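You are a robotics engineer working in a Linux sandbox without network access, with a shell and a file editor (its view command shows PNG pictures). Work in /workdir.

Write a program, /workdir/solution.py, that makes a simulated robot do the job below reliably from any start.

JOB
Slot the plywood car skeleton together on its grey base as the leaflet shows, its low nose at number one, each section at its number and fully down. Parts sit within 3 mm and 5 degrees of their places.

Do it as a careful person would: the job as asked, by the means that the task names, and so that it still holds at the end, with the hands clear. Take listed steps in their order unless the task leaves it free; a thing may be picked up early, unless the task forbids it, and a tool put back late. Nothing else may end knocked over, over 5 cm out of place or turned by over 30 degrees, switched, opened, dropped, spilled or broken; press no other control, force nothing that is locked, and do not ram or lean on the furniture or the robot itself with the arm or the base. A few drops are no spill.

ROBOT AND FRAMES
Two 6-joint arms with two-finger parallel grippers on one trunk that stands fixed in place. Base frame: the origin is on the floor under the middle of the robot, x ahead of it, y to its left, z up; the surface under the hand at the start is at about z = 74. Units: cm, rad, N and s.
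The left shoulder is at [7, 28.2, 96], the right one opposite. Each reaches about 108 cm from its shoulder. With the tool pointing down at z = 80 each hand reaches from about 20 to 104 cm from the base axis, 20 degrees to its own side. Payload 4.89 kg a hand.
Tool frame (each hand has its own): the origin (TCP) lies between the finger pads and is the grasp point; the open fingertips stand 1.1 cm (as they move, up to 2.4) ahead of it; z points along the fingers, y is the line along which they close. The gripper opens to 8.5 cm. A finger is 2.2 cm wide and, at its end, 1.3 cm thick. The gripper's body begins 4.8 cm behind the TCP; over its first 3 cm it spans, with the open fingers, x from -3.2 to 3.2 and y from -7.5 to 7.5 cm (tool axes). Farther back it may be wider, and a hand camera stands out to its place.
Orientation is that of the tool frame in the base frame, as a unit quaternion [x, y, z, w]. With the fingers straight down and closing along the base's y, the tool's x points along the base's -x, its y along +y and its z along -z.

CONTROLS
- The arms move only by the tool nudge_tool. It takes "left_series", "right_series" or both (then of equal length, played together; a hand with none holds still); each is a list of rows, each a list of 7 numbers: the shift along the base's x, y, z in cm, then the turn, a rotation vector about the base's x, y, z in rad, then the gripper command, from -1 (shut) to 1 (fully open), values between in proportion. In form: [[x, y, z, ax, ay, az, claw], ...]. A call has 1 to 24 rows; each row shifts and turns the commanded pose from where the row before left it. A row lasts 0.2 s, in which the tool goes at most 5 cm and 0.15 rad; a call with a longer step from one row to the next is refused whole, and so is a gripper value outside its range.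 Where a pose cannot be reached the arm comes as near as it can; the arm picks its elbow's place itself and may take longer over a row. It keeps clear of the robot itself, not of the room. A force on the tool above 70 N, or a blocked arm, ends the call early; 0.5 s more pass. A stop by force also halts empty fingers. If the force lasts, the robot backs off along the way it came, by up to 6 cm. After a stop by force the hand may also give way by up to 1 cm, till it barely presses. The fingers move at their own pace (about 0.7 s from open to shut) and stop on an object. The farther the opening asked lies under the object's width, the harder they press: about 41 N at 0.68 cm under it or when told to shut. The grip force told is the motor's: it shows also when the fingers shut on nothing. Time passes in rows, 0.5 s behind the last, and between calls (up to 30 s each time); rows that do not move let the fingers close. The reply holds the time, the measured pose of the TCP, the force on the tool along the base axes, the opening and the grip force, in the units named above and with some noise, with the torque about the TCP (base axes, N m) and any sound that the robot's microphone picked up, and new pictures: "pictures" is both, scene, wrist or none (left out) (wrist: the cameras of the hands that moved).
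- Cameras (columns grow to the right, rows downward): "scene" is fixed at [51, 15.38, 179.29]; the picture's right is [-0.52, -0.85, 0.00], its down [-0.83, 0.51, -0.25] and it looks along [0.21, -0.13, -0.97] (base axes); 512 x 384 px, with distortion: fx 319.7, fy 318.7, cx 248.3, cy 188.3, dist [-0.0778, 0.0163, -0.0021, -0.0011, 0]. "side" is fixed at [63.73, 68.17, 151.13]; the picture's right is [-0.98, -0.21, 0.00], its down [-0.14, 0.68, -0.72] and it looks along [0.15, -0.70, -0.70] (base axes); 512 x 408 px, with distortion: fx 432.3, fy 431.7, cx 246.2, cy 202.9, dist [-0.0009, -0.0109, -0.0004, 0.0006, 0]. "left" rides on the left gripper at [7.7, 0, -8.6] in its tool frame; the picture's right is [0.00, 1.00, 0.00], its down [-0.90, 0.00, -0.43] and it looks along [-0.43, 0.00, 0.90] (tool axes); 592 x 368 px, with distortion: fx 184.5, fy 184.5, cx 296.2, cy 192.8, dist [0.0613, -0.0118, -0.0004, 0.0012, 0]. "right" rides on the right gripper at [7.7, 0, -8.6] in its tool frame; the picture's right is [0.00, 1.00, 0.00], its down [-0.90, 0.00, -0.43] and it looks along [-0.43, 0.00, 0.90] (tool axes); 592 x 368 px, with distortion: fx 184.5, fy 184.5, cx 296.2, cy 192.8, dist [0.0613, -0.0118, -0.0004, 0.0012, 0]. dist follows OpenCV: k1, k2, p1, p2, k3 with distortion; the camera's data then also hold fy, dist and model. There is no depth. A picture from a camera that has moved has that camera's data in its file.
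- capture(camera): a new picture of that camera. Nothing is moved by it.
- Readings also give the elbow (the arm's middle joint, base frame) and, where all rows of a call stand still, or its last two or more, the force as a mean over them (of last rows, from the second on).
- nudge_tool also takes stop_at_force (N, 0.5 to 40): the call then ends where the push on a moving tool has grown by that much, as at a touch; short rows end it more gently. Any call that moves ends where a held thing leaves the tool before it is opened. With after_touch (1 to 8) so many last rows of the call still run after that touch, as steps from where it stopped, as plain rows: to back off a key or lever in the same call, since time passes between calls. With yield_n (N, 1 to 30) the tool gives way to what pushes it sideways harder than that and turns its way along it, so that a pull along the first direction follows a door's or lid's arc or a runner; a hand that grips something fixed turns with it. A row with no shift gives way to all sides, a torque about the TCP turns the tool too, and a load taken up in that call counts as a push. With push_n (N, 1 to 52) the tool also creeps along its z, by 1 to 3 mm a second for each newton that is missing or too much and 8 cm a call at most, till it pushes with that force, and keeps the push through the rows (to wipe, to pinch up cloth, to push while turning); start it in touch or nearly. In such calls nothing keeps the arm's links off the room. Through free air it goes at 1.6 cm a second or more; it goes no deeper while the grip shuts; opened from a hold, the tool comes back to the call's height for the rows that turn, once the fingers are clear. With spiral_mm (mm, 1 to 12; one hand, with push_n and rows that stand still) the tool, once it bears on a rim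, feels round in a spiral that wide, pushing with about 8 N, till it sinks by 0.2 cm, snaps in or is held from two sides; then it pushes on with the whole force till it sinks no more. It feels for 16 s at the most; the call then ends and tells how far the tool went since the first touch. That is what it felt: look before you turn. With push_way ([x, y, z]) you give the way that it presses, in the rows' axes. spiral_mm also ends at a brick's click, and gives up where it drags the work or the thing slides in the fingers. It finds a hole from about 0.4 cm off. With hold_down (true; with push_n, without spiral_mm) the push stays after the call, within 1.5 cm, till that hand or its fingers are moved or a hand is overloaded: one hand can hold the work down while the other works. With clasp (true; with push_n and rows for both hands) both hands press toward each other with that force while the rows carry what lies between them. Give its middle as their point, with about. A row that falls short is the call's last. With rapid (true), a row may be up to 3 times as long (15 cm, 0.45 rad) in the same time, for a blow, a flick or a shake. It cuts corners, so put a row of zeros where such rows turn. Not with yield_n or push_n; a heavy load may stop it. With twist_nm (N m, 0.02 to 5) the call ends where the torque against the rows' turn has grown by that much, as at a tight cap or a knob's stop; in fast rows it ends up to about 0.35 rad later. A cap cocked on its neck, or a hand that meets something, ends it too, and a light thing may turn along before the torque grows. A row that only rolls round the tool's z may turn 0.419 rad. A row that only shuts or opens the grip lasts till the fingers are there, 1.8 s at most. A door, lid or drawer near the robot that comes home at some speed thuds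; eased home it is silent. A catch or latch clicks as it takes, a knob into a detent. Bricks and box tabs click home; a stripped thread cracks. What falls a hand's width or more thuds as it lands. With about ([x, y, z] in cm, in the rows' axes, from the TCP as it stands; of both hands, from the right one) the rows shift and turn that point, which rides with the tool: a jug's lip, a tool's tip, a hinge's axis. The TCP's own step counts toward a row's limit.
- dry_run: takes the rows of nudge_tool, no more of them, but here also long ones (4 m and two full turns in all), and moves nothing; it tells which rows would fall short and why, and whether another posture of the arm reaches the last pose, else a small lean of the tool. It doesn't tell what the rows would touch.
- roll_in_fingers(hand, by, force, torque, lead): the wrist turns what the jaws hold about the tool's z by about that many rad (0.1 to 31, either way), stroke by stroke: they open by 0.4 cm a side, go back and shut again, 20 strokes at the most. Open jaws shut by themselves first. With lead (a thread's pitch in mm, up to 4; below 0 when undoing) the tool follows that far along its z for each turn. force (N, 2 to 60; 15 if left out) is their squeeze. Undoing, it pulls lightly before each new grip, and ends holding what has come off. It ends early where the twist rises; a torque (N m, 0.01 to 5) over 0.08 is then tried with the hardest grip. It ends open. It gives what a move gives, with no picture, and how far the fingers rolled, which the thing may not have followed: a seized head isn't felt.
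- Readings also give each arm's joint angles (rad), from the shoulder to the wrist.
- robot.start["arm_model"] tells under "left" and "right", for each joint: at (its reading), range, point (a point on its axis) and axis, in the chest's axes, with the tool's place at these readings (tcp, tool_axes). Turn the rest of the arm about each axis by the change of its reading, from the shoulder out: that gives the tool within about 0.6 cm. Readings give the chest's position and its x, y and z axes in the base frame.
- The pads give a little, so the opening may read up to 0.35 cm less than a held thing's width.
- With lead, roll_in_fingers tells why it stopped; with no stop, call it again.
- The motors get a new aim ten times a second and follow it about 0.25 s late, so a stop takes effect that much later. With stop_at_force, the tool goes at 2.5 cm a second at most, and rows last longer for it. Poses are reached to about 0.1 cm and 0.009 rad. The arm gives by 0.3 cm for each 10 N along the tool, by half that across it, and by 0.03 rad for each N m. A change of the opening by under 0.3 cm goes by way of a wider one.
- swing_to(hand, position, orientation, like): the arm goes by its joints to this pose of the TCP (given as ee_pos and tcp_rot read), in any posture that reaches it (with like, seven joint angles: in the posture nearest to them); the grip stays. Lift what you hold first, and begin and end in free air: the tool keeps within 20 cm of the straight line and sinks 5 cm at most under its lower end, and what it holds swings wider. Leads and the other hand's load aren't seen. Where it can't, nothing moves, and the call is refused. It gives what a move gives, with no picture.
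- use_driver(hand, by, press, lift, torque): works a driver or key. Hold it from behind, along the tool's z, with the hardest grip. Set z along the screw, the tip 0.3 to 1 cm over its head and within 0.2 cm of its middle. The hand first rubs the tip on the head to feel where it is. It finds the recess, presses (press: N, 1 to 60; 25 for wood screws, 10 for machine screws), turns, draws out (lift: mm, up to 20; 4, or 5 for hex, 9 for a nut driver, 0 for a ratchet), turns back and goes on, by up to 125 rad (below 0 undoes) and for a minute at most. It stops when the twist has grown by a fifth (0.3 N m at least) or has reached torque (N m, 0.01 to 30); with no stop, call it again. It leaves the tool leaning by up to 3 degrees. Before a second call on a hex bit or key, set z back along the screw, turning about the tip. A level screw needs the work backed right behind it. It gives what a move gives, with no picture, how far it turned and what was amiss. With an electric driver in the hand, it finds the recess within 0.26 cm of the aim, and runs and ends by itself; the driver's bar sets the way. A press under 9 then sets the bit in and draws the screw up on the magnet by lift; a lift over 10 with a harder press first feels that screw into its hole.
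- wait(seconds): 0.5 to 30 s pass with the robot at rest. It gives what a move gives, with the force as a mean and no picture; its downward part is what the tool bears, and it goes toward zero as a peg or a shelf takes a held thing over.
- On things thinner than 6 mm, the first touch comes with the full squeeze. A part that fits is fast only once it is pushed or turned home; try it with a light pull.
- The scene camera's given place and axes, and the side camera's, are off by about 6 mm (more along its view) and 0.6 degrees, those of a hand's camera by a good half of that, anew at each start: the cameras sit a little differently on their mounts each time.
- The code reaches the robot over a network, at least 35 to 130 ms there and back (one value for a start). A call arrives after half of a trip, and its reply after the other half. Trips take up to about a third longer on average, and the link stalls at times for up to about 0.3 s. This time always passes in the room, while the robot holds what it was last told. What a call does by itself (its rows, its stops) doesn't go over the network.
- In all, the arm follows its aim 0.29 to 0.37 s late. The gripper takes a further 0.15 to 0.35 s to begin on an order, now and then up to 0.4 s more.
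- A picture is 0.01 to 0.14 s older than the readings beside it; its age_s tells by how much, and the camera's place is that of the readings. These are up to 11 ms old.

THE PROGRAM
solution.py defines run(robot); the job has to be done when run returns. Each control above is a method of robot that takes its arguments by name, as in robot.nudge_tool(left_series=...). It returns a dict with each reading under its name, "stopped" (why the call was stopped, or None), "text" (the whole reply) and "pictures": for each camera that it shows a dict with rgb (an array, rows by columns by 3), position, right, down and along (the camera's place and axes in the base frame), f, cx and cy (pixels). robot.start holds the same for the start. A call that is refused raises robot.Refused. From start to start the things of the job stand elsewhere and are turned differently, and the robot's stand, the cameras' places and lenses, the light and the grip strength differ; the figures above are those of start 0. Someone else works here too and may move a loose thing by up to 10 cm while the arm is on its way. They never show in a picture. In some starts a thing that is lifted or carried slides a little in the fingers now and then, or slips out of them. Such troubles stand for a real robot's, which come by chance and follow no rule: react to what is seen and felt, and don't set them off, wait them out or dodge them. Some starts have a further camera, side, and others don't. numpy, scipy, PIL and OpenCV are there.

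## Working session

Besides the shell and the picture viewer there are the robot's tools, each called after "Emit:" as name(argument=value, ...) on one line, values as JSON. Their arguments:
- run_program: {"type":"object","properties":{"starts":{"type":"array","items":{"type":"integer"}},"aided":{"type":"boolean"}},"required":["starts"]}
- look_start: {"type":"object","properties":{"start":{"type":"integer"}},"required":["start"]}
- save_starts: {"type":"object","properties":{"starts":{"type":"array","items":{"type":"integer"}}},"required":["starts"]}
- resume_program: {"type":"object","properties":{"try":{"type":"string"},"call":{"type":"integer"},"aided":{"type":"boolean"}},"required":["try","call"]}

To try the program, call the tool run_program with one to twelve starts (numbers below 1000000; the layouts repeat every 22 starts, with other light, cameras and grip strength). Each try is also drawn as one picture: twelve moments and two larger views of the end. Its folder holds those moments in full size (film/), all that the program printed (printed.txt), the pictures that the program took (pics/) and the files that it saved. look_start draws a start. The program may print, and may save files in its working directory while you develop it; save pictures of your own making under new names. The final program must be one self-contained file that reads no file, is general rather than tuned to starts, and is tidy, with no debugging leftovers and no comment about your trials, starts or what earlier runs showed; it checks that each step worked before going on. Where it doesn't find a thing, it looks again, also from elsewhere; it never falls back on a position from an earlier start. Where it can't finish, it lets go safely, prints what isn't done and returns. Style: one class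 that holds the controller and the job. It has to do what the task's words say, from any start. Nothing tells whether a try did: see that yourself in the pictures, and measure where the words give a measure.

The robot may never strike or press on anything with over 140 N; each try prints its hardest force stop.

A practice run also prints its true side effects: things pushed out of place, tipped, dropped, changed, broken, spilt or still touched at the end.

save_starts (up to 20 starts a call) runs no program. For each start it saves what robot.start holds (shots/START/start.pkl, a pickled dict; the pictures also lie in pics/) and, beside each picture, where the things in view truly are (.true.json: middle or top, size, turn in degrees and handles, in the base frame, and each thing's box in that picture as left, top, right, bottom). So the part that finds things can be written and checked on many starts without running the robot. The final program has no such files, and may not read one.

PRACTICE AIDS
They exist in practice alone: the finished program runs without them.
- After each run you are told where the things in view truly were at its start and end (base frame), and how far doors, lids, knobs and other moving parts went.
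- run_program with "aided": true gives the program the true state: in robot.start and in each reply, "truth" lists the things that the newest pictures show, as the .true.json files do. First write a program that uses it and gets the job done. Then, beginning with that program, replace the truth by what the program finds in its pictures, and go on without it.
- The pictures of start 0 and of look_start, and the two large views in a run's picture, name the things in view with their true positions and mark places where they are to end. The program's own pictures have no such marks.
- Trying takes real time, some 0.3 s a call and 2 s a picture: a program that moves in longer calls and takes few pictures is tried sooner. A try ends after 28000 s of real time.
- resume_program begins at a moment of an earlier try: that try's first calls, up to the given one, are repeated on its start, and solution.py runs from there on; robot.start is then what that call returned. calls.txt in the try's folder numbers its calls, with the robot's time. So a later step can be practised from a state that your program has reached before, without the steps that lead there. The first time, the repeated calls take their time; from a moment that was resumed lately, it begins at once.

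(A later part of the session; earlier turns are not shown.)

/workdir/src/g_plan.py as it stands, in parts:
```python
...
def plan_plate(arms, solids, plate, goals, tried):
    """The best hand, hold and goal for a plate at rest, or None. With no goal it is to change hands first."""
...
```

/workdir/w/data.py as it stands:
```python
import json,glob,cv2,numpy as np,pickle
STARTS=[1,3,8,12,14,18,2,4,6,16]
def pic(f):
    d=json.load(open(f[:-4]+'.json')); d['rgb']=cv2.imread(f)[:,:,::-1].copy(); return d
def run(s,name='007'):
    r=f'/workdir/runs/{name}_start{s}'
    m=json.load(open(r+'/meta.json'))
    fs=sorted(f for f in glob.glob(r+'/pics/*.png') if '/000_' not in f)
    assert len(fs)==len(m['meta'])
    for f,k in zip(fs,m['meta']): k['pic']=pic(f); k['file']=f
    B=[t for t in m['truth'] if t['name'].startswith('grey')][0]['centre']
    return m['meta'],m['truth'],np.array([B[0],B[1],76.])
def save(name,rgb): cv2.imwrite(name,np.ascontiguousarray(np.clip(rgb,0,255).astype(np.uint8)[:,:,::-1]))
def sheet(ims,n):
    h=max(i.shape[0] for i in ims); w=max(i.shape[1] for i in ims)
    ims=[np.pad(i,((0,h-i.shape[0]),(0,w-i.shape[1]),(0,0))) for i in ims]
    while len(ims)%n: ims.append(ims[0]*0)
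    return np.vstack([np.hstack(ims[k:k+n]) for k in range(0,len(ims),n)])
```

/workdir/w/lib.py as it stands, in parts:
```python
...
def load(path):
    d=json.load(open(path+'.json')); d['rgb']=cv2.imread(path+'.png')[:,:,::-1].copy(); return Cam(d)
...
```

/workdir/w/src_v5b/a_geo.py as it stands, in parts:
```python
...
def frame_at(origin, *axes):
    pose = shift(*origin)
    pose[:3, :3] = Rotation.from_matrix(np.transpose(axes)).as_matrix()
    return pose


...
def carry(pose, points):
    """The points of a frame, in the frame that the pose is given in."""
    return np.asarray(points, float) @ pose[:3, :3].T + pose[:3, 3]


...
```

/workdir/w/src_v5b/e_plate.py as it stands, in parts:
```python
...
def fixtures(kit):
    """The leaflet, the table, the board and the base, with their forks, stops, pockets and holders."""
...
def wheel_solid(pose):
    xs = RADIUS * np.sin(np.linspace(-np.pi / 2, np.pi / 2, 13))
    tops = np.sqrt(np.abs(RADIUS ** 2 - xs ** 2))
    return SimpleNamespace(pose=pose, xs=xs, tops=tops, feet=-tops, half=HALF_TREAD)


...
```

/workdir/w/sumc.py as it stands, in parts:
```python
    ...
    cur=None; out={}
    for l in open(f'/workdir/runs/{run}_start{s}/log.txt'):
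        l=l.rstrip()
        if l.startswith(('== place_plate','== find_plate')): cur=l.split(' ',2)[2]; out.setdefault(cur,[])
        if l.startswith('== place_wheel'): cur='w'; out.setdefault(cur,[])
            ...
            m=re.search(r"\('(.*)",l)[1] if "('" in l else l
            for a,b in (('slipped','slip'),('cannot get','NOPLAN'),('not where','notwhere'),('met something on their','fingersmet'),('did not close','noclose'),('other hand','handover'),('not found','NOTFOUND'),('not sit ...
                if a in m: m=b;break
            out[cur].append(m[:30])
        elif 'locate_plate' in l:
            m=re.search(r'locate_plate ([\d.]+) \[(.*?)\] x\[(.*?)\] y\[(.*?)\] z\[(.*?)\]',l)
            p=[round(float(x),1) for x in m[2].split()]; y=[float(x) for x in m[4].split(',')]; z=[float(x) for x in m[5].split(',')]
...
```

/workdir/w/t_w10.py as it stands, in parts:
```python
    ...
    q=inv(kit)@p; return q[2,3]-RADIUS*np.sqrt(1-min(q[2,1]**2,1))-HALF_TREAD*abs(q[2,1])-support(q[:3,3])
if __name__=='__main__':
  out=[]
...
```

View /workdir/runs/030_start9/film.png

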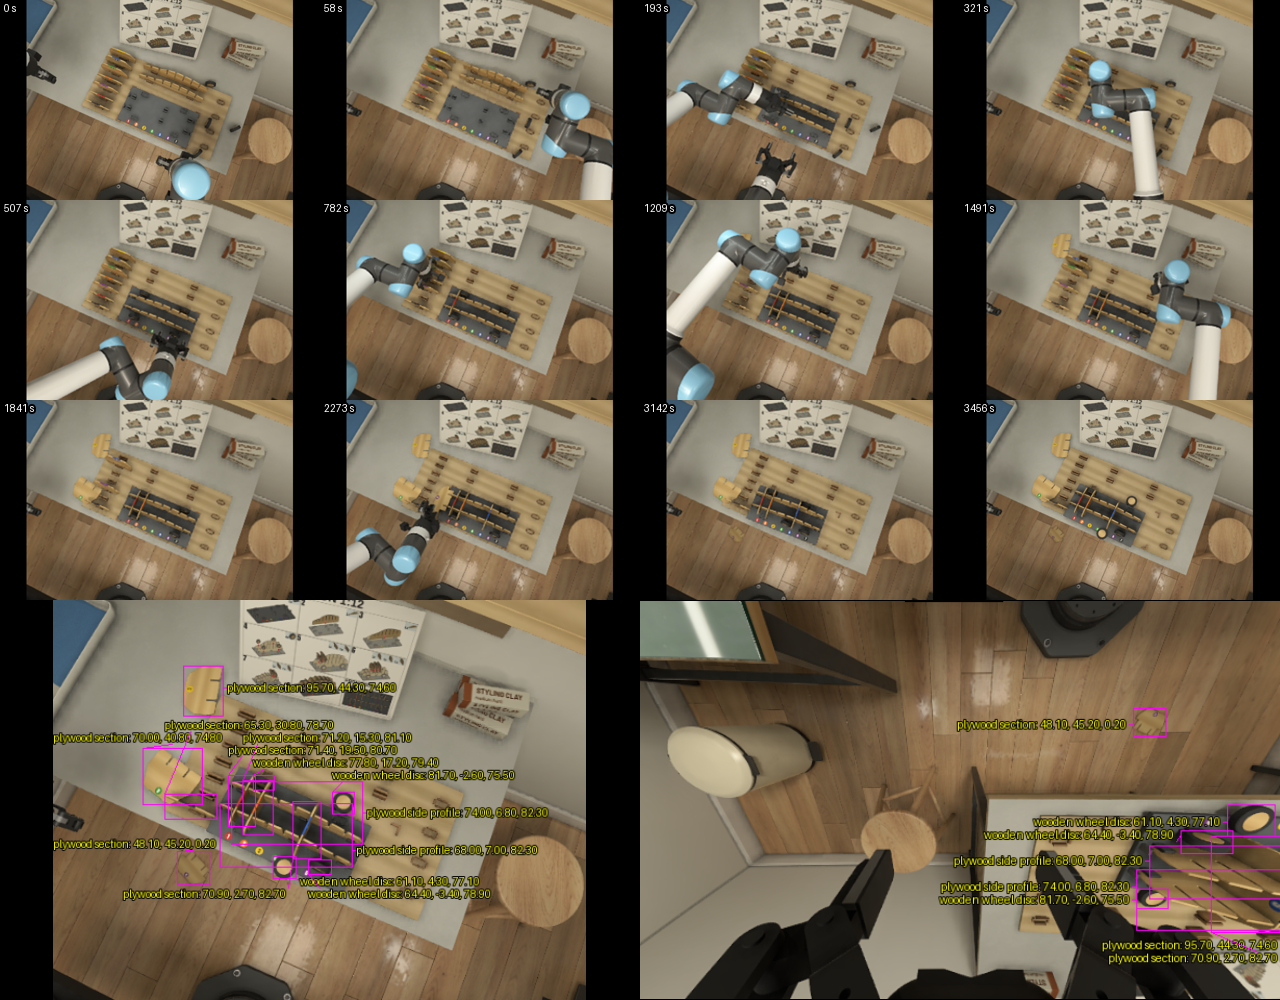

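```bash
cd /workdir; for s in 2 6 9; do echo "--- $s"; n=$(grep -n 'no wheel was found' runs/030_start$s/log.txt | head -1 | cut -d: -f1); sed -n "$((n-45)),$((n+14))p" runs/030_start$s/log.txt | grep -v '^#' | cut -c1-190 | tail -22; done
```

```text
--- 2
   fit_base  share 1.0 moved [0.07 0.02 0.  ] [0.   0.   0.32]  at 
== find_wheels
   fit_wheel  share 0.64 moved [0.07 0.04 0.1 ] [-0.   -0.    0.37]  at [ 7.36 10.57  2.8 ] x[-0.01, 1.0, -0.0] y[-1.0, -0.01, -0.0] z[-0.0, -0.0, 1.0]
   fit_wheel  share 0.66 moved [0.08 0.08 0.05] [ 0.04 -0.   -0.75]  at [  7.32 -10.42   2.75] x[0.01, 1.0, -0.0] y[-1.0, 0.01, 0.0] z[0.0, -0.0, 1.0]
   fit_wheel  share 0.83 moved [-0.08  0.2   0.11] [0.18 0.   0.29]  at [ -5.6  -10.58   2.81] x[-0.01, 1.0, 0.0] y[-1.0, -0.01, 0.0] z[0.0, 0.0, 1.0]
   fit_wheel  share 0.82 moved [-0.08 -0.4   0.11] [0.32 0.   0.3 ]  at [ -5.6  -10.58   2.81] x[-0.01, 1.0, 0.0] y[-1.0, -0.01, 0.01] z[0.01, 0.0, 1.0]
   fit_wheel  share 0.77 moved [ 0.06 -0.04  0.16] [-10.17   0.    -0.17]  at [-5.96 10.56  2.86] x[0.0, 1.0, 0.0] y[-0.98, 0.0, -0.18] z[-0.18, 0.0, 0.98]
   fit_wheel  share 0.65 moved [0.01 0.12 0.25] [-0.   0.   1.4]  at [  7.32 -10.42   2.75] x[-0.01, -0.58, 0.81] y[1.0, -0.01, -0.0] z[0.01, 0.81, 0.58]
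   fit_wheel  share 0.8 moved [-0.02  0.01 -0.01] [-0.19 -0.    0.33]  at [-5.97 10.56  2.87] x[-0.13, 0.71, 0.7] y[-0.98, 0.0, -0.19] z[-0.13, -0.71, 0.69]
   fit_wheel  share 0.81 moved [-0.   -0.02  0.08] [-0.41 -0.    0.14]  at [ -5.6  -10.58   2.81] x[0.01, -0.99, 0.12] y[-1.0, -0.01, 0.0] z[-0.0, -0.12, -0.99]
   fit_wheel  share 0.79 moved [-0.02  0.14  0.31] [-0.6   0.    0.09]  at [-5.97 10.56  2.87] x[-0.13, 0.71, 0.69] y[-0.98, 0.0, -0.19] z[-0.13, -0.71, 0.7]
   fit_wheel  share 0.81 moved [-0.    0.05 -0.01] [ 0.02 -0.    0.06]  at [ -5.6  -10.58   2.81] x[0.01, -0.99, 0.11] y[-1.0, -0.01, 0.01] z[-0.01, -0.11, -0.99]
   fit_wheel  share 0.83 moved [ 0.03  0.03 -0.09] [ 0.14 -0.   -0.24]  at [ -5.6  -10.58   2.81] x[0.01, -0.65, 0.76] y[-1.0, -0.0, 0.01] z[-0.0, -0.76, -0.65]
   fit_wheel  share 0.79 moved [ 0.   -0.11 -0.16] [0.69 0.   0.02]  at [-5.97 10.56  2.87] x[-0.02, 1.0, 0.09] y[-0.98, 0.0, -0.19] z[-0.19, -0.09, 0.98]
   fit_wheel  share 0.82 moved [ 0.02  0.14 -0.28] [ 0.51 -0.   -0.4 ]  at [ -5.6  -10.58   2.81] x[0.01, -0.66, 0.75] y[-1.0, -0.0, 0.01] z[-0.0, -0.75, -0.66]
   fit_wheel  share 0.79 moved [ 0.   -0.05 -0.05] [0.48 0.   0.02]  at [-5.97 10.56  2.87] x[-0.01, 1.0, 0.08] y[-0.98, 0.0, -0.19] z[-0.19, -0.09, 0.98]
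   fit_wheel  share 0.66 moved [ 0.01 -0.02  0.02] [0.07 0.   0.49]  at [  7.32 -10.42   2.76] x[0.01, 0.92, 0.38] y[1.0, -0.01, -0.0] z[0.0, 0.38, -0.92]
== place_wheel the near front wheel
   plan_wheel None (6s)
   plan_wheel None (6s)
!! place_wheel RuntimeError('no wheel was found within reach')
== inspect
--- 6
   fit_wheel  share 0.84 moved [0.03 0.12 0.01] [0.02 0.   0.71]  at [ -5.52 -10.47   2.71] x[-0.01, 1.0, 0.0] y[-1.0, -0.01, 0.0] z[0.0, 0.0, 1.0]
   fit_wheel  share 0.79 moved [-0.02 -0.51  0.1 ] [-0.04  0.   -0.06]  at [-5.49 10.48  2.8 ] x[0.0, 1.0, 0.0] y[-1.0, 0.0, -0.0] z[-0.0, 0.0, 1.0]
   fit_wheel  share 0.84 moved [-0.09 -0.47  0.01] [  0.03  -0.   -14.25]  at [ -5.53 -10.47   2.71] x[-0.01, 1.0, -0.0] y[-1.0, -0.01, 0.0] z[0.0, 0.0, 1.0]
   fit_wheel  share 0.66 moved [ 0.87  0.08 -0.08] [6.44 0.   0.6 ]  at [ -0.08 -11.13   2.62] x[-0.01, 1.0, 0.0] y[-0.99, -0.01, 0.11] z[0.11, 0.0, 0.99]
   fit_wheel  share 0.7 moved [ 0.   -0.09 -0.18] [ 0.24 -0.    0.07]  at [ 7.35 10.54  2.81] x[0.01, -0.93, 0.37] y[1.0, 0.01, -0.01] z[0.01, 0.37, 0.93]
   fit_wheel  share 0.8 moved [ 0.01 -0.01  0.01] [-0.02  0.    0.09]  at [-5.49 10.48  2.8 ] x[0.0, 0.66, 0.75] y[-1.0, 0.0, -0.0] z[-0.0, -0.75, 0.66]
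   fit_wheel  share 0.86 moved [ 0.   -0.11  0.12] [-0.58  0.   -0.09]  at [ -5.52 -10.47   2.71] x[0.01, -0.99, 0.1] y[-1.0, -0.01, -0.0] z[0.0, -0.1, -0.99]
   fit_wheel  share 0.8 moved [0.   0.09 0.18] [-0.29 -0.    0.04]  at [-5.49 10.48  2.8 ] x[0.0, 0.67, 0.75] y[-1.0, 0.0, 0.0] z[-0.0, -0.75, 0.67]
   fit_wheel  share 0.86 moved [ 0.   -0.08  0.07] [-0.31 -0.   -0.06]  at [ -5.52 -10.47   2.71] x[0.01, -1.0, 0.1] y[-1.0, -0.01, -0.0] z[0.0, -0.1, -1.0]
   fit_wheel  share 0.8 moved [-0.03  0.34  0.64] [-0.96 -0.    0.17]  at [-5.49 10.48  2.8 ] x[0.0, 0.67, 0.74] y[-1.0, 0.0, 0.0] z[-0.0, -0.74, 0.67]
   fit_wheel  share 0.85 moved [-0.    0.03 -0.06] [ 0.11 -0.   -0.13]  at [ -5.53 -10.47   2.71] x[0.01, -1.0, 0.05] y[-1.0, -0.01, 0.0] z[-0.0, -0.05, -1.0]
   fit_wheel  share 0.85 moved [-0.02  0.02 -0.01] [ 0.08 -0.   -0.02]  at [ -5.53 -10.47   2.71] x[0.01, -0.67, 0.74] y[-1.0, -0.01, 0.0] z[0.01, -0.74, -0.67]
   fit_wheel  share 0.8 moved [-0.   -0.04 -0.08] [ 0.34  0.   -0.1 ]  at [-5.49 10.48  2.8 ] x[0.0, 1.0, 0.08] y[-1.0, 0.0, -0.0] z[-0.0, -0.08, 1.0]
   fit_wheel  share 0.84 moved [-0.04  0.19 -0.31] [ 0.6   0.   -0.29]  at [ -5.53 -10.47   2.71] x[0.01, -0.68, 0.74] y[-1.0, -0.01, 0.0] z[0.01, -0.74, -0.68]
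   fit_wheel  share 0.81 moved [-0.    0.06  0.05] [-0.2  -0.   -0.07]  at [-5.49 10.48  2.8 ] x[0.0, 1.0, 0.07] y[-1.0, 0.0, -0.0] z[-0.0, -0.07, 1.0]
   fit_wheel  share 0.8 moved [-0.01  0.13  0.14] [-0.36 -0.   -0.23]  at [-5.49 10.48  2.8 ] x[0.0, 1.0, 0.06] y[-1.0, 0.0, 0.0] z[0.0, -0.06, 1.0]
   fit_wheel  share 0.7 moved [ 0.05 -0.1   0.45] [-0.95  0.    1.3 ]  at [ 7.35 10.54  2.81] x[0.0, 0.59, 0.81] y[1.0, 0.01, -0.01] z[-0.02, 0.81, -0.59]
== place_wheel the far rear wheel
   plan_wheel None (6s)
   plan_wheel None (6s)
!! place_wheel RuntimeError('no wheel was found within reach')
== inspect
--- 9
== inspect
   fit_base  share 0.0 moved [0.34 0.81 0.  ] [ 0.    0.   -0.24]  at 
   fit_base  share 0.0 moved [0.34 0.21 0.  ] [0.   0.   2.32]  at 
== find_wheels
   fit_wheel  share 0.86 moved [-0.13 -0.23  0.22] [-0.03 -0.   -0.07]  at [-5.27 -8.63  2.92] x[0.0, 1.0, 0.0] y[-1.0, 0.0, -0.0] z[-0.0, 0.0, 1.0]
   fit_wheel  share 0.75 moved [-0.09 -0.22  0.68] [0.3  0.   0.86]  at [-5.28 12.41  3.38] x[-0.02, 1.0, 0.0] y[-1.0, -0.02, 0.01] z[0.01, 0.0, 1.0]
   fit_wheel  share 0.86 moved [-0.01  0.02 -0.02] [ 0.11 -0.    0.02]  at [-5.27 -8.63  2.92] x[0.0, -0.69, 0.72] y[-1.0, 0.0, 0.0] z[-0.0, -0.72, -0.69]
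   fit_wheel  share 0.76 moved [ 0.   -0.07 -0.09] [0.65 0.   0.34]  at [-5.28 12.41  3.38] x[-0.01, 0.98, 0.22] y[-1.0, -0.01, 0.0] z[0.01, -0.22, 0.98]
   fit_wheel  share 0.86 moved [-0.01  0.15 -0.24] [ 0.61 -0.    0.03]  at [-5.26 -8.63  2.92] x[-0.0, -0.7, 0.71] y[-1.0, 0.0, 0.0] z[-0.0, -0.71, -0.7]
   fit_wheel  share 0.76 moved [ 0. -0. -0.] [ 0.25 -0.    0.3 ]  at [-5.28 12.41  3.38] x[-0.01, 0.98, 0.21] y[-1.0, -0.01, 0.01] z[0.01, -0.21, 0.98]
   fit_wheel  share 0.74 moved [ 0.   -0.03 -0.06] [-0.03  0.    0.09]  at [-5.28 12.41  3.38] x[-0.01, 0.6, 0.8] y[-1.0, -0.02, 0.0] z[0.02, -0.8, 0.6]
   fit_wheel  share 0.87 moved [-0.   -0.05 -0.06] [ 0.4   0.   -0.06]  at [-5.27 -8.63  2.92] x[0.0, 1.0, 0.05] y[-1.0, 0.0, 0.0] z[0.0, -0.05, 1.0]
   fit_wheel  share 0.74 moved [-0.    0.1   0.19] [-0.37  0.   -0.07]  at [-5.28 12.41  3.38] x[-0.01, 0.6, 0.8] y[-1.0, -0.02, 0.01] z[0.02, -0.8, 0.6]
   fit_wheel  share 0.87 moved [-0.   -0.01 -0.01] [ 0.13 -0.   -0.05]  at [-5.27 -8.63  2.92] x[0.0, 1.0, 0.04] y[-1.0, 0.0, 0.0] z[0.0, -0.04, 1.0]
== place_wheel the far rear wheel
   plan_wheel None (7s)
   plan_wheel None (7s)
!! place_wheel RuntimeError('no wheel was found within reach')
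== inspect
```

```bash
cd /workdir; f=runs/030_start9/log.txt; n=$(grep -n 'place_plate section 6' $f | tail -3 | head -1 | cut -d: -f1); sed -n "$n,$((n+125))p" $f | cut -c1-150 | sed 's/{.stop_at_force.: /{/; s/stopped in row/row/' | grep -v capture | awk 'NR<32 || /!!|==|row|fit/' | head -70
```

```text
== place_plate section 6
   plan_plate (7s) cost=15.6 width=0.4 gape=2.1 hand=left goal=None grip [7.05 0.   2.15] [-0.64  0.    0.77]
#966 t2375 L n10 d[ 2.43 25.59  0.18] r0.971 g2.1  -> [-6.34 16.35 17.48] F[0.2, -0.4, 0.4] T[0.01, 0.0, -0.02] o2.15 0.1N
#967 t2377 L n8 d[-0.06  0.23 -3.89] r0.000 g2.1 {5} -> [-6.34 16.84 13.62] F[0.3, -0.8, -0.5] T[-0.02, 0.01, 0.02] o2.15 0.1N
#968 t2381 L n17 d[-0.06 -0.26 -8.03] r0.000 g2.1 {5} -> [-6.36 16.43  5.55] F[0.3, 0.2, 0.5] T[-0.02, -0.02, 0.0] o2.15 0.1N
#969 t2383 L n6 d[ 1.07  1.91 -1.84] r0.000 g2.1 {5} -> [-5.41 18.11  3.94] F[0.5, -0.1, 1.2] T[0.04, -0.02, 0.01] o2.1 0.0N stopped 
#970 t2384 L n1 d[0. 0. 0.] r0.000 g0.0  -> [-5.39 18.14  4.22] F[-0.22, 1.89, 4.59] T[0.04, -0.18, 0.12] o0.7 20.2N
#971 t2386 L n6 d[0.  0.  2.8] r0.000 g0.0 {15} -> [-5.42 18.16  6.58] F[-1.1, 1.7, -4.7] T[0.12, 0.12, 0.07] o0.47 18.2N
== hand_over section 6
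   plan_handover (1s) cost=2.7 width=0.4 gape=2.6 grip [ 6.05 -0.    8.79] [-0.64  0.   -0.77]
#972 t2396 L n23 d[-1.88 -4.76 15.88] r1.404 g0.0 {5} -> [-7.47 13.49 22.68] F[-0.3, 0.3, -1.1] T[0.02, -0.02, 0.0] o0.41 17.8N
#973 t2405 L n23 d[-1.62 -7.62 11.88] r1.338 g0.0 {5} -> [-8.93  5.87 34.6 ] F[0.3, 0.1, -0.1] T[-0.02, 0.01, 0.03] o0.41 17.9N
#974 t2408 L n3 d[-0.17 -2.84 -0.04] r0.006 g0.0 {5} -> [-9.17  3.08 34.46] F[0.1, 0.0, -0.3] T[0.02, 0.01, 0.0] o0.41 18.0N
#975 t2412 R n21 d[ 7.46 35.85 13.27] r2.019 g2.6  -> [-12.7  -10.61  39.13] F[0.2, 1.0, -0.1] T[-0.01, 0.0, 0.02] o2.58 0.0N
   fit_plate section 6 share [0.62 0.54] moved [ 1.66 -0.31 -0.99] [-3.72 -2.38 -0.11] misfit 1.82 at [-8.56  5.68 28.87] x[0.06, -0.06, 1.0] y[-0.94,
#978 t2415 R n7 d[ 0.71  4.62 -2.09] r0.082 g2.6  -> [-11.89  -5.88  37.06] F[-0.2, 0.1, -0.4] T[0.0, 0.0, -0.02] o2.58 0.0N
#979 t2416 R n1 d[0. 0. 0.] r0.000 g2.6 {5} -> [-11.89  -5.9   37.07] F[0.18, -0.14, 0.14] T[-0.01, -0.01, 0.0] o2.58 0.0N
   fit_plate section 6 share [0.55 0.54] moved [-0.02 -0.08  0.18] [-0.12  1.78  0.53] misfit 0.26 at [-8.54  5.49 28.84] x[0.07, -0.03, 1.0] y[-0.94,
#982 t2417 R n2 d[-0.06 -0.01  0.32] r0.035 g2.6  -> [-11.99  -5.92  37.39] F[1.6, 0.2, -0.6] T[-0.01, 0.02, 0.0] o2.58 0.1N
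#983 t2419 R n8 d[ 0.85  2.96 -2.55] r0.000 g2.6 {5} -> [-11.13  -3.03  34.76] F[0.2, 0.0, 0.0] T[0.0, -0.01, -0.02] o2.58 0.1N
#984 t2421 R n1 d[0. 0. 0.] r0.000 g0.0  -> [-11.11  -3.05  34.76] F[0.41, -0.16, 0.03] T[0.04, 0.06, 0.0] o0.43 18.1N
#985 t2422 L n1 d[0. 0. 0.] r0.000 g1.6  -> [-9.18  3.08 34.47] F[-0.22, 0.07, -0.36] T[0.02, 0.0, 0.0] o1.59 0.0N
#986 t2424 L n7 d[2.29 6.53 5.76] r0.000 g1.6  -> [-6.8   9.46 40.25] F[-0.2, -0.1, -1.1] T[0.0, -0.01, -0.03] o1.59 0.1N
#987 t2428 L n17 d[-13.29  36.16 -14.27] r1.561 g8.5  -> [-20.27  45.59  25.96] F[-0.5, -0.5, -0.6] T[0.03, -0.04, 0.0] o8.5 0.0N
#988 t2436 R n23 d[  4.37   5.47 -12.24] r1.694 g0.0 {5} -> [-6.65  2.49 22.55] F[-2.2, 0.0, 0.5] T[-0.02, 0.18, -0.04] o0.5 18.9N
#989 t2439 R n17 d[  1.69 -10.88  -0.17] r0.695 g0.0 {5} -> [-5.26  5.1  22.61] F[-1.8, -1.8, 3.8] T[-0.18, -0.18, -0.13] o0.61 19.9N
#990 t2440 R n3 d[-0.24 -0.51 -0.23] r0.159 g0.0  -> [-5.54  4.67 22.46] F[-3.3, -0.6, 5.1] T[-0.09, -0.08, -0.17] o0.61 19.8N
#991 t2450 R n20 d[  0.58 -13.07   4.92] r0.202 g0.0 {5} -> [-5.05 -8.44 27.09] F[0.0, 0.0, 0.3] T[0.02, 0.04, 0.01] o0.42 17.8N
#992 t2455 L n20 d[ 21.31 -37.48  -5.58] r1.753 g8.5  -> [ 0.87  8.04 20.47] F[-0.3, 0.7, -0.4] T[0.0, -0.02, 0.01] o8.5 0.1N
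   fit_base  share 0.0 moved [0.32 0.27 0.  ] [ 0.    0.   -1.04]  at 
   fit_base  share 0.0 moved [-0.11  0.13  0.  ] [0.   0.   0.02]  at 
   fit_facing section 6 share [0.98] moved [ 0.8   0.   -0.55] [  0.   -17.26   0.  ] misfit 1.74 at [ 0.06 -8.41 17.62] x[-0.95, -0.0, 0.3] y[-0.0, -
   fit_facing section 6 share [0.88] moved [-0.03  0.   -0.02] [0.   0.13 0.  ] misfit 0.03 at [ 0.95 -8.44 11.39] x[-1.0, -0.0, -0.0] y[0.0, -1.0, 0.
!! place_plate RuntimeError('it did not go down')
== place_plate section 6
   fit_base  share 0.0 moved [0.36 0.21 0.  ] [ 0.    0.   -1.18]  at 
   fit_base  share 0.0 moved [-0.1   0.24  0.  ] [ 0.    0.   -0.03]  at 
   fit_facing section 6 share [0.92] moved [-0.11  0.    0.17] [-0.    1.24  0.  ] misfit 0.19 at [ 1.   -8.41 11.67] x[-1.0, -0.0, -0.0] y[0.0, -1.0,
   fit_facing section 6 share [0.92] moved [0.02 0.   0.03] [0.   0.37 0.  ] misfit 0.06 at [ 1.   -8.4  11.39] x[-1.0, -0.0, -0.01] y[0.0, -1.0, -0.0
!! place_plate RuntimeError('it did not go down')
== place_plate section 6
   fit_base  share 0.0 moved [0.09 0.46 0.  ] [0.   0.   0.36]  at 
   fit_base  share 0.0 moved [0.13 0.03 0.  ] [ 0.    0.   -0.07]  at 
   fit_facing section 6 share [0.93] moved [-0.11  0.    0.08] [ 0.    0.87 -0.  ] misfit 0.12 at [ 1.14 -8.34 11.72] x[-1.0, -0.0, -0.0] y[0.0, -1.0,
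   fit_facing section 6 share [0.88] moved [-0.01  0.    0.04] [-0.    0.15  0.  ] misfit 0.04 at [ 1.04 -8.38 11.28] x[-1.0, -0.0, -0.0] y[0.0, -1.0,
!! place_plate RuntimeError('it did not go down')
== put_back
== inspect
```

```bash
cd /workdir; ls runs/030_start3/pics | head -30 | tr '\n' ' '; ls w/*.png | head -20; python3 - <<'E'
import cv2,glob
fs=sorted(glob.glob('runs/030_start3/pics/*_right.png'))[:8]+sorted(glob.glob('runs/030_start3/pics/*_left.png'))[:8]
import numpy as np
ims=[cv2.resize(cv2.imread(f),None,fx=.5,fy=.5) for f in fs]
cv2.imwrite('w/a.png',np.vstack([np.hstack(ims[i:i+4]) for i in range(0,16,4)])); print(fs)
E
```

```text
000_left.json 000_left.png 000_right.json 000_right.png 000_scene.json 000_scene.png 000_side.json 000_side.png 003_scene.json 003_scene.png 005_left.json 005_left.png 008_left.json 008_left.png 011_left.json 011_left.png 013_left.json 013_left.png 016_left.json 016_left.png 018_left.json 018_left.png 021_left.json 021_left.png 025_right.json 025_right.png 027_right.json 027_right.png 030_right.json 030_right.png w/a.png
w/b.png
w/c.png
w/m.png
w/m0.png
w/m1.png
['runs/030_start3/pics/000_right.png', 'runs/030_start3/pics/025_right.png', 'runs/030_start3/pics/027_right.png', 'runs/030_start3/pics/030_right.png', 'runs/030_start3/pics/032_right.png', 'runs/030_start3/pics/035_right.png', 'runs/030_start3/pics/037_right.png', 'runs/030_start3/pics/040_right.png', 'runs/030_start3/pics/000_left.png', 'runs/030_start3/pics/005_left.png', 'runs/030_start3/pics/008_left.png', 'runs/030_start3/pics/011_left.png', 'runs/030_start3/pics/013_left.png', 'runs/030_start3/pics/016_left.png', 'runs/030_start3/pics/018_left.png', 'runs/030_start3/pics/021_left.png']
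```

View /workdir/w/a.png

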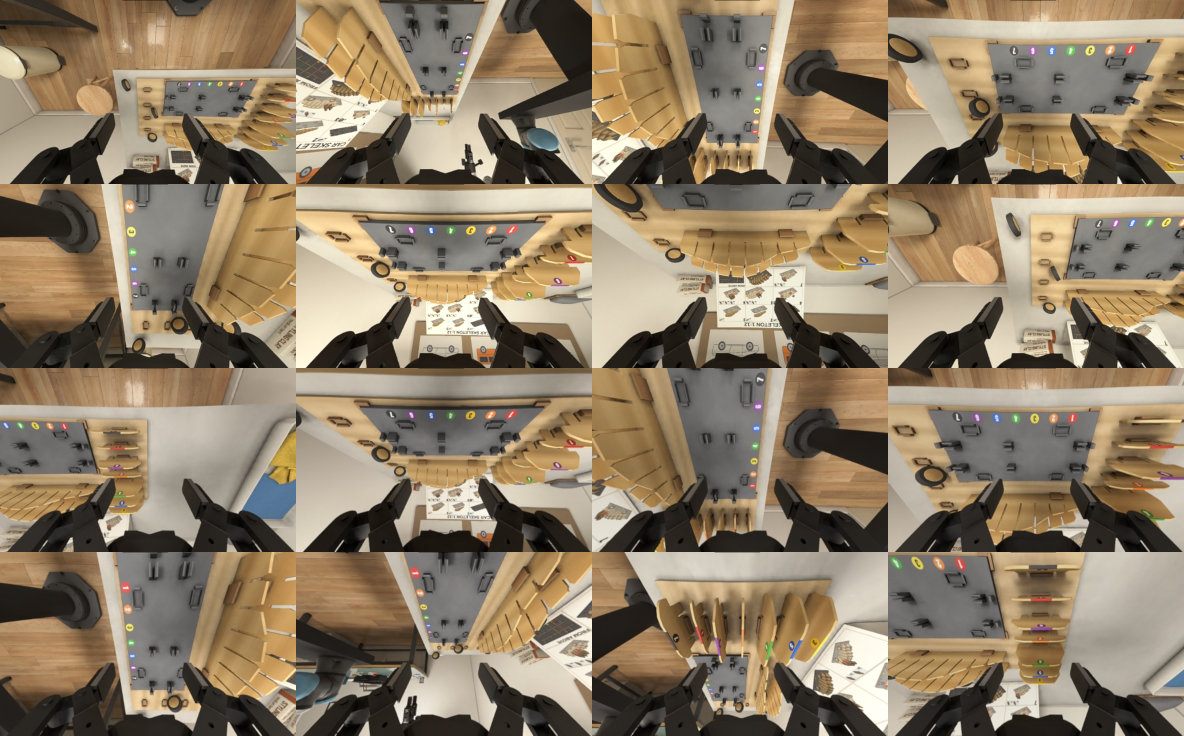

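```bash
cd /workdir; python3 - <<'E'
import cv2,numpy as np
a=cv2.imread('runs/030_start3/pics/037_right.png')[150:320,200:420]
a=cv2.resize(cv2.rotate(a,cv2.ROTATE_180),None,fx=3.2,fy=3.2,interpolation=cv2.INTER_CUBIC)
b=cv2.imread('runs/030_start9/pics/000_scene.png')[0:140,170:370]
b=cv2.resize(b,(int(200*a.shape[0]/140),a.shape[0]),interpolation=cv2.INTER_CUBIC)
cv2.imwrite('w/a.png',np.hstack([a,b]))
E
```

```text
(no output)
```

View /workdir/w/a.png

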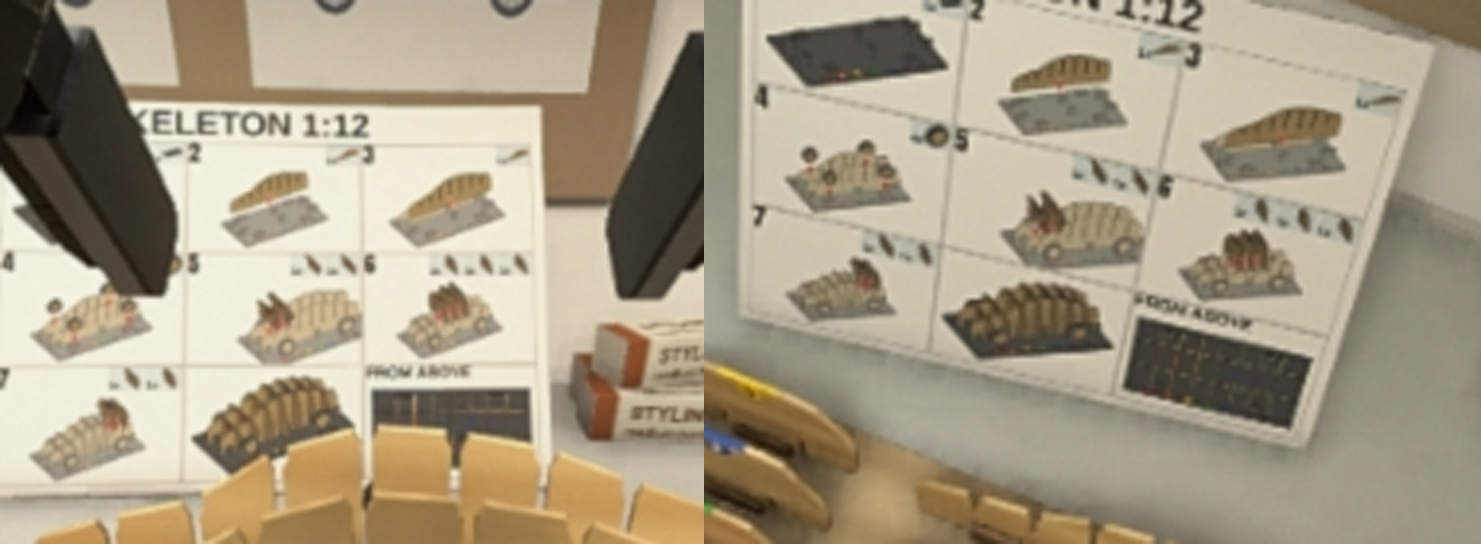

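```bash
cd /workdir; cat w/env.py w/rundata.py; grep -n "def outline_cloud" -A8 src/*.py; grep -n "^FAR\|FAR =" src/*.py; cat > w/t_stuck.py <<'E'
from env import *
import re,pickle,sys,time
def cases(run,starts):
    for s in starts:
        st=pickle.load(open(f'/workdir/runs/{run}_start{s}/state.pkl','rb')); seen=set(); last=None
        for l in open(f'/workdir/runs/{run}_start{s}/log.txt'):
            if l.startswith(('== find_plate','== place_plate')): cur=l.split(' ',2)[2].strip()
            if 'locate_plate' in l:
                m=re.search(r'locate_plate ([\d.]+) \[(.*?)\] x\[(.*?)\] y\[(.*?)\] z\[(.*?)\]',l)
                last=frame_at([float(x) for x in m[2].split()],*[[float(x) for x in m[k].split(',')] for k in (3,4,5)])
            if 'cannot get' in l and cur not in seen:
                seen.add(cur); yield s,st,cur,last
if __name__=='__main__':
  for s,st,name,P in cases(sys.argv[1],sys.argv[2:]):
    kit=st['kit']; pl=st['plates']; i=[p.name for p in pl].index(name); plate=pl[i]; plate.pose=kit@P
    for j,p in enumerate(pl):
        if j<i: p.pose=kit@p.seats[0]
        if j>i: p.pose=kit@p.home
    rim=carry(plate.pose,plate.points)
    wait=sorted(pl[i+1:],key=lambda e:cdist(rim,carry(e.pose,e.points)).min())
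    base=fixtures(kit)+pl[:i]+[wheel_solid(kit@p.seat) for p in st['pockets']]
    out=[]
    for k in range(len(wait)+1):
        p=plan_plate(st['arms'],base+wait[k:],plate,list(kit@plate.seats),[])
        out.append(None if p is None else (round(p.cost),round(p.gape,1)))
        if p is not None: break
    print(s,name,P[:3,3].round(1),P[:3,2].round(2),[round(cdist(rim,carry(e.pose,e.points)).min(),1) for e in wait],out,flush=True)
E
cd w; python3 t_stuck.py 030 0 1 2 6 8 9 10 11 2>&1 | sed 's/np.float64//g'
```

```text
import sys,glob,time; sys.path.insert(0,'/workdir/w')
from data import *
for _f in sorted(glob.glob('/workdir/src/[a-y]_*.py')): exec(compile(open(_f).read(),_f,'exec'))
np.set_printoptions(precision=3,suppress=True,linewidth=170)
def mv(k):
    c=k['cam']; return make_view(c,k['pic'],k['hands'][c][1] if c in HANDS else None)
from data import run
from env import *
import pickle
def load_run(r):
    r='/workdir/runs/'+r; st=SimpleNamespace(**pickle.load(open(r+'/state.pkl','rb')))
    fs=[f for f in sorted(glob.glob(r+'/pics/*.png')) if '/000_' not in f]; V=[]
    for f,(n,c,o) in zip(fs,st.views):
        assert c in f
        v=make_view(c,pic(f),o); v.pose=v.pose@st.mounts.get(c,np.eye(4)); v.n=n; v.file=f; V.append(v)
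    st.views=V; return st
src/b_see.py:44:def outline_cloud(thing, pose):
src/b_see.py-45-    return np.c_[carry(pose, thing.points), np.zeros(len(thing.points))]
src/b_see.py-46-
src/b_see.py-47-
src/b_see.py-48-def within_reach(arm, pose):
src/b_see.py-49-    """The pose, drawn toward the shoulder as far as the arm's reach demands."""
src/b_see.py-50-    inward = unit((arm.shoulder - pose[:3, 3]) * (1, 1, 0))
src/b_see.py-51-    drawn = (shift(*way * inward) @ pose for way in np.arange(0, 30, 0.1))
src/b_see.py-52-    return next((near for near in drawn if norm(posture(arm, near)[2][-1]) <= arm.length - 0.1), pose)
src/b_see.py:57:FAR = 1000.0
0 section 1 [-0.4 29.2 -1.1] [0.48 0.   0.88] [(0.8), (5.1), (6.6), (9.9), (14.5), (19.1)] [None, (14, 3.1)]
0 section 5 [-1.2 40.2 -0.9] [ 0.42  0.91 -0.07] [(3.9), (7.6)] [None, None, None]
1 section 1 [-2.4 18.9  0.1] [-0.96  0.29 -0.04] [(0.2), (3.4), (8.1), (12.9), (17.6), (22.3)] [None, None, None, None, None, None, None]
1 section 2 [ 5.3 22.6  1.6] [ 0.93  0.18 -0.32] [(0.2), (2.2), (4.8), (9.4), (11.5)] [None, None, (14, 3.1)]
1 section 6 [ 3.  33.4  0. ] [-0.72  0.69 -0.11] [(0.6)] [None, None]
2 section 4 [34.3 36.6 -1.9] [-0.99 -0.09  0.12] [(7.3), (21.5), (30.9)] [None, None, None, None]
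6 section 1 [-1.2 28.8 -1.1] [0.62 0.01 0.78] [(0.6), (5.1), (5.7), (9.7), (14.4), (19.1)] [None, (14, 3.1)]
6 section 2 [ 3.1 33.4  0.5] [ 0.93  0.35 -0.15] [(0.3), (1.1), (5.8), (9.0), (10.4)] [None, (18, 3.1)]
6 section 3 [ 3.8 37.3 -0.9] [-0.48  0.88 -0.07] [(2.1), (3.7), (4.9), (8.4)] [None, None, None, None, None]
8 section 2 [ 4.4 23.6  0.8] [ 1.    0.07 -0.05] [(0.7), (1.9), (5.4), (10.1), (11.3)] [None, None, (0, (8.0))]
9 section 3 [24.9 39.2 -0.9] [-0.28  0.96 -0.07] [(2.3), (6.3), (15.7), (24.7)] [None, None, None, None, None]
9 section 4 [ 2.4 38.5 -0.9] [-0.98  0.19 -0.03] [(0.2), (0.8), (14.3)] [None, None, None, None]
10 section 4 [13.8 37.9 -0.8] [-0.53  0.85 -0.07] [(3.1), (4.4), (12.7)] [None, None, None, None]
11 section 3 [21.3 35.5 -0. ] [ 0.71  0.68 -0.18] [(3.0), (6.4), (15.3), (24.5)] [None, (21, 5.2)]
```

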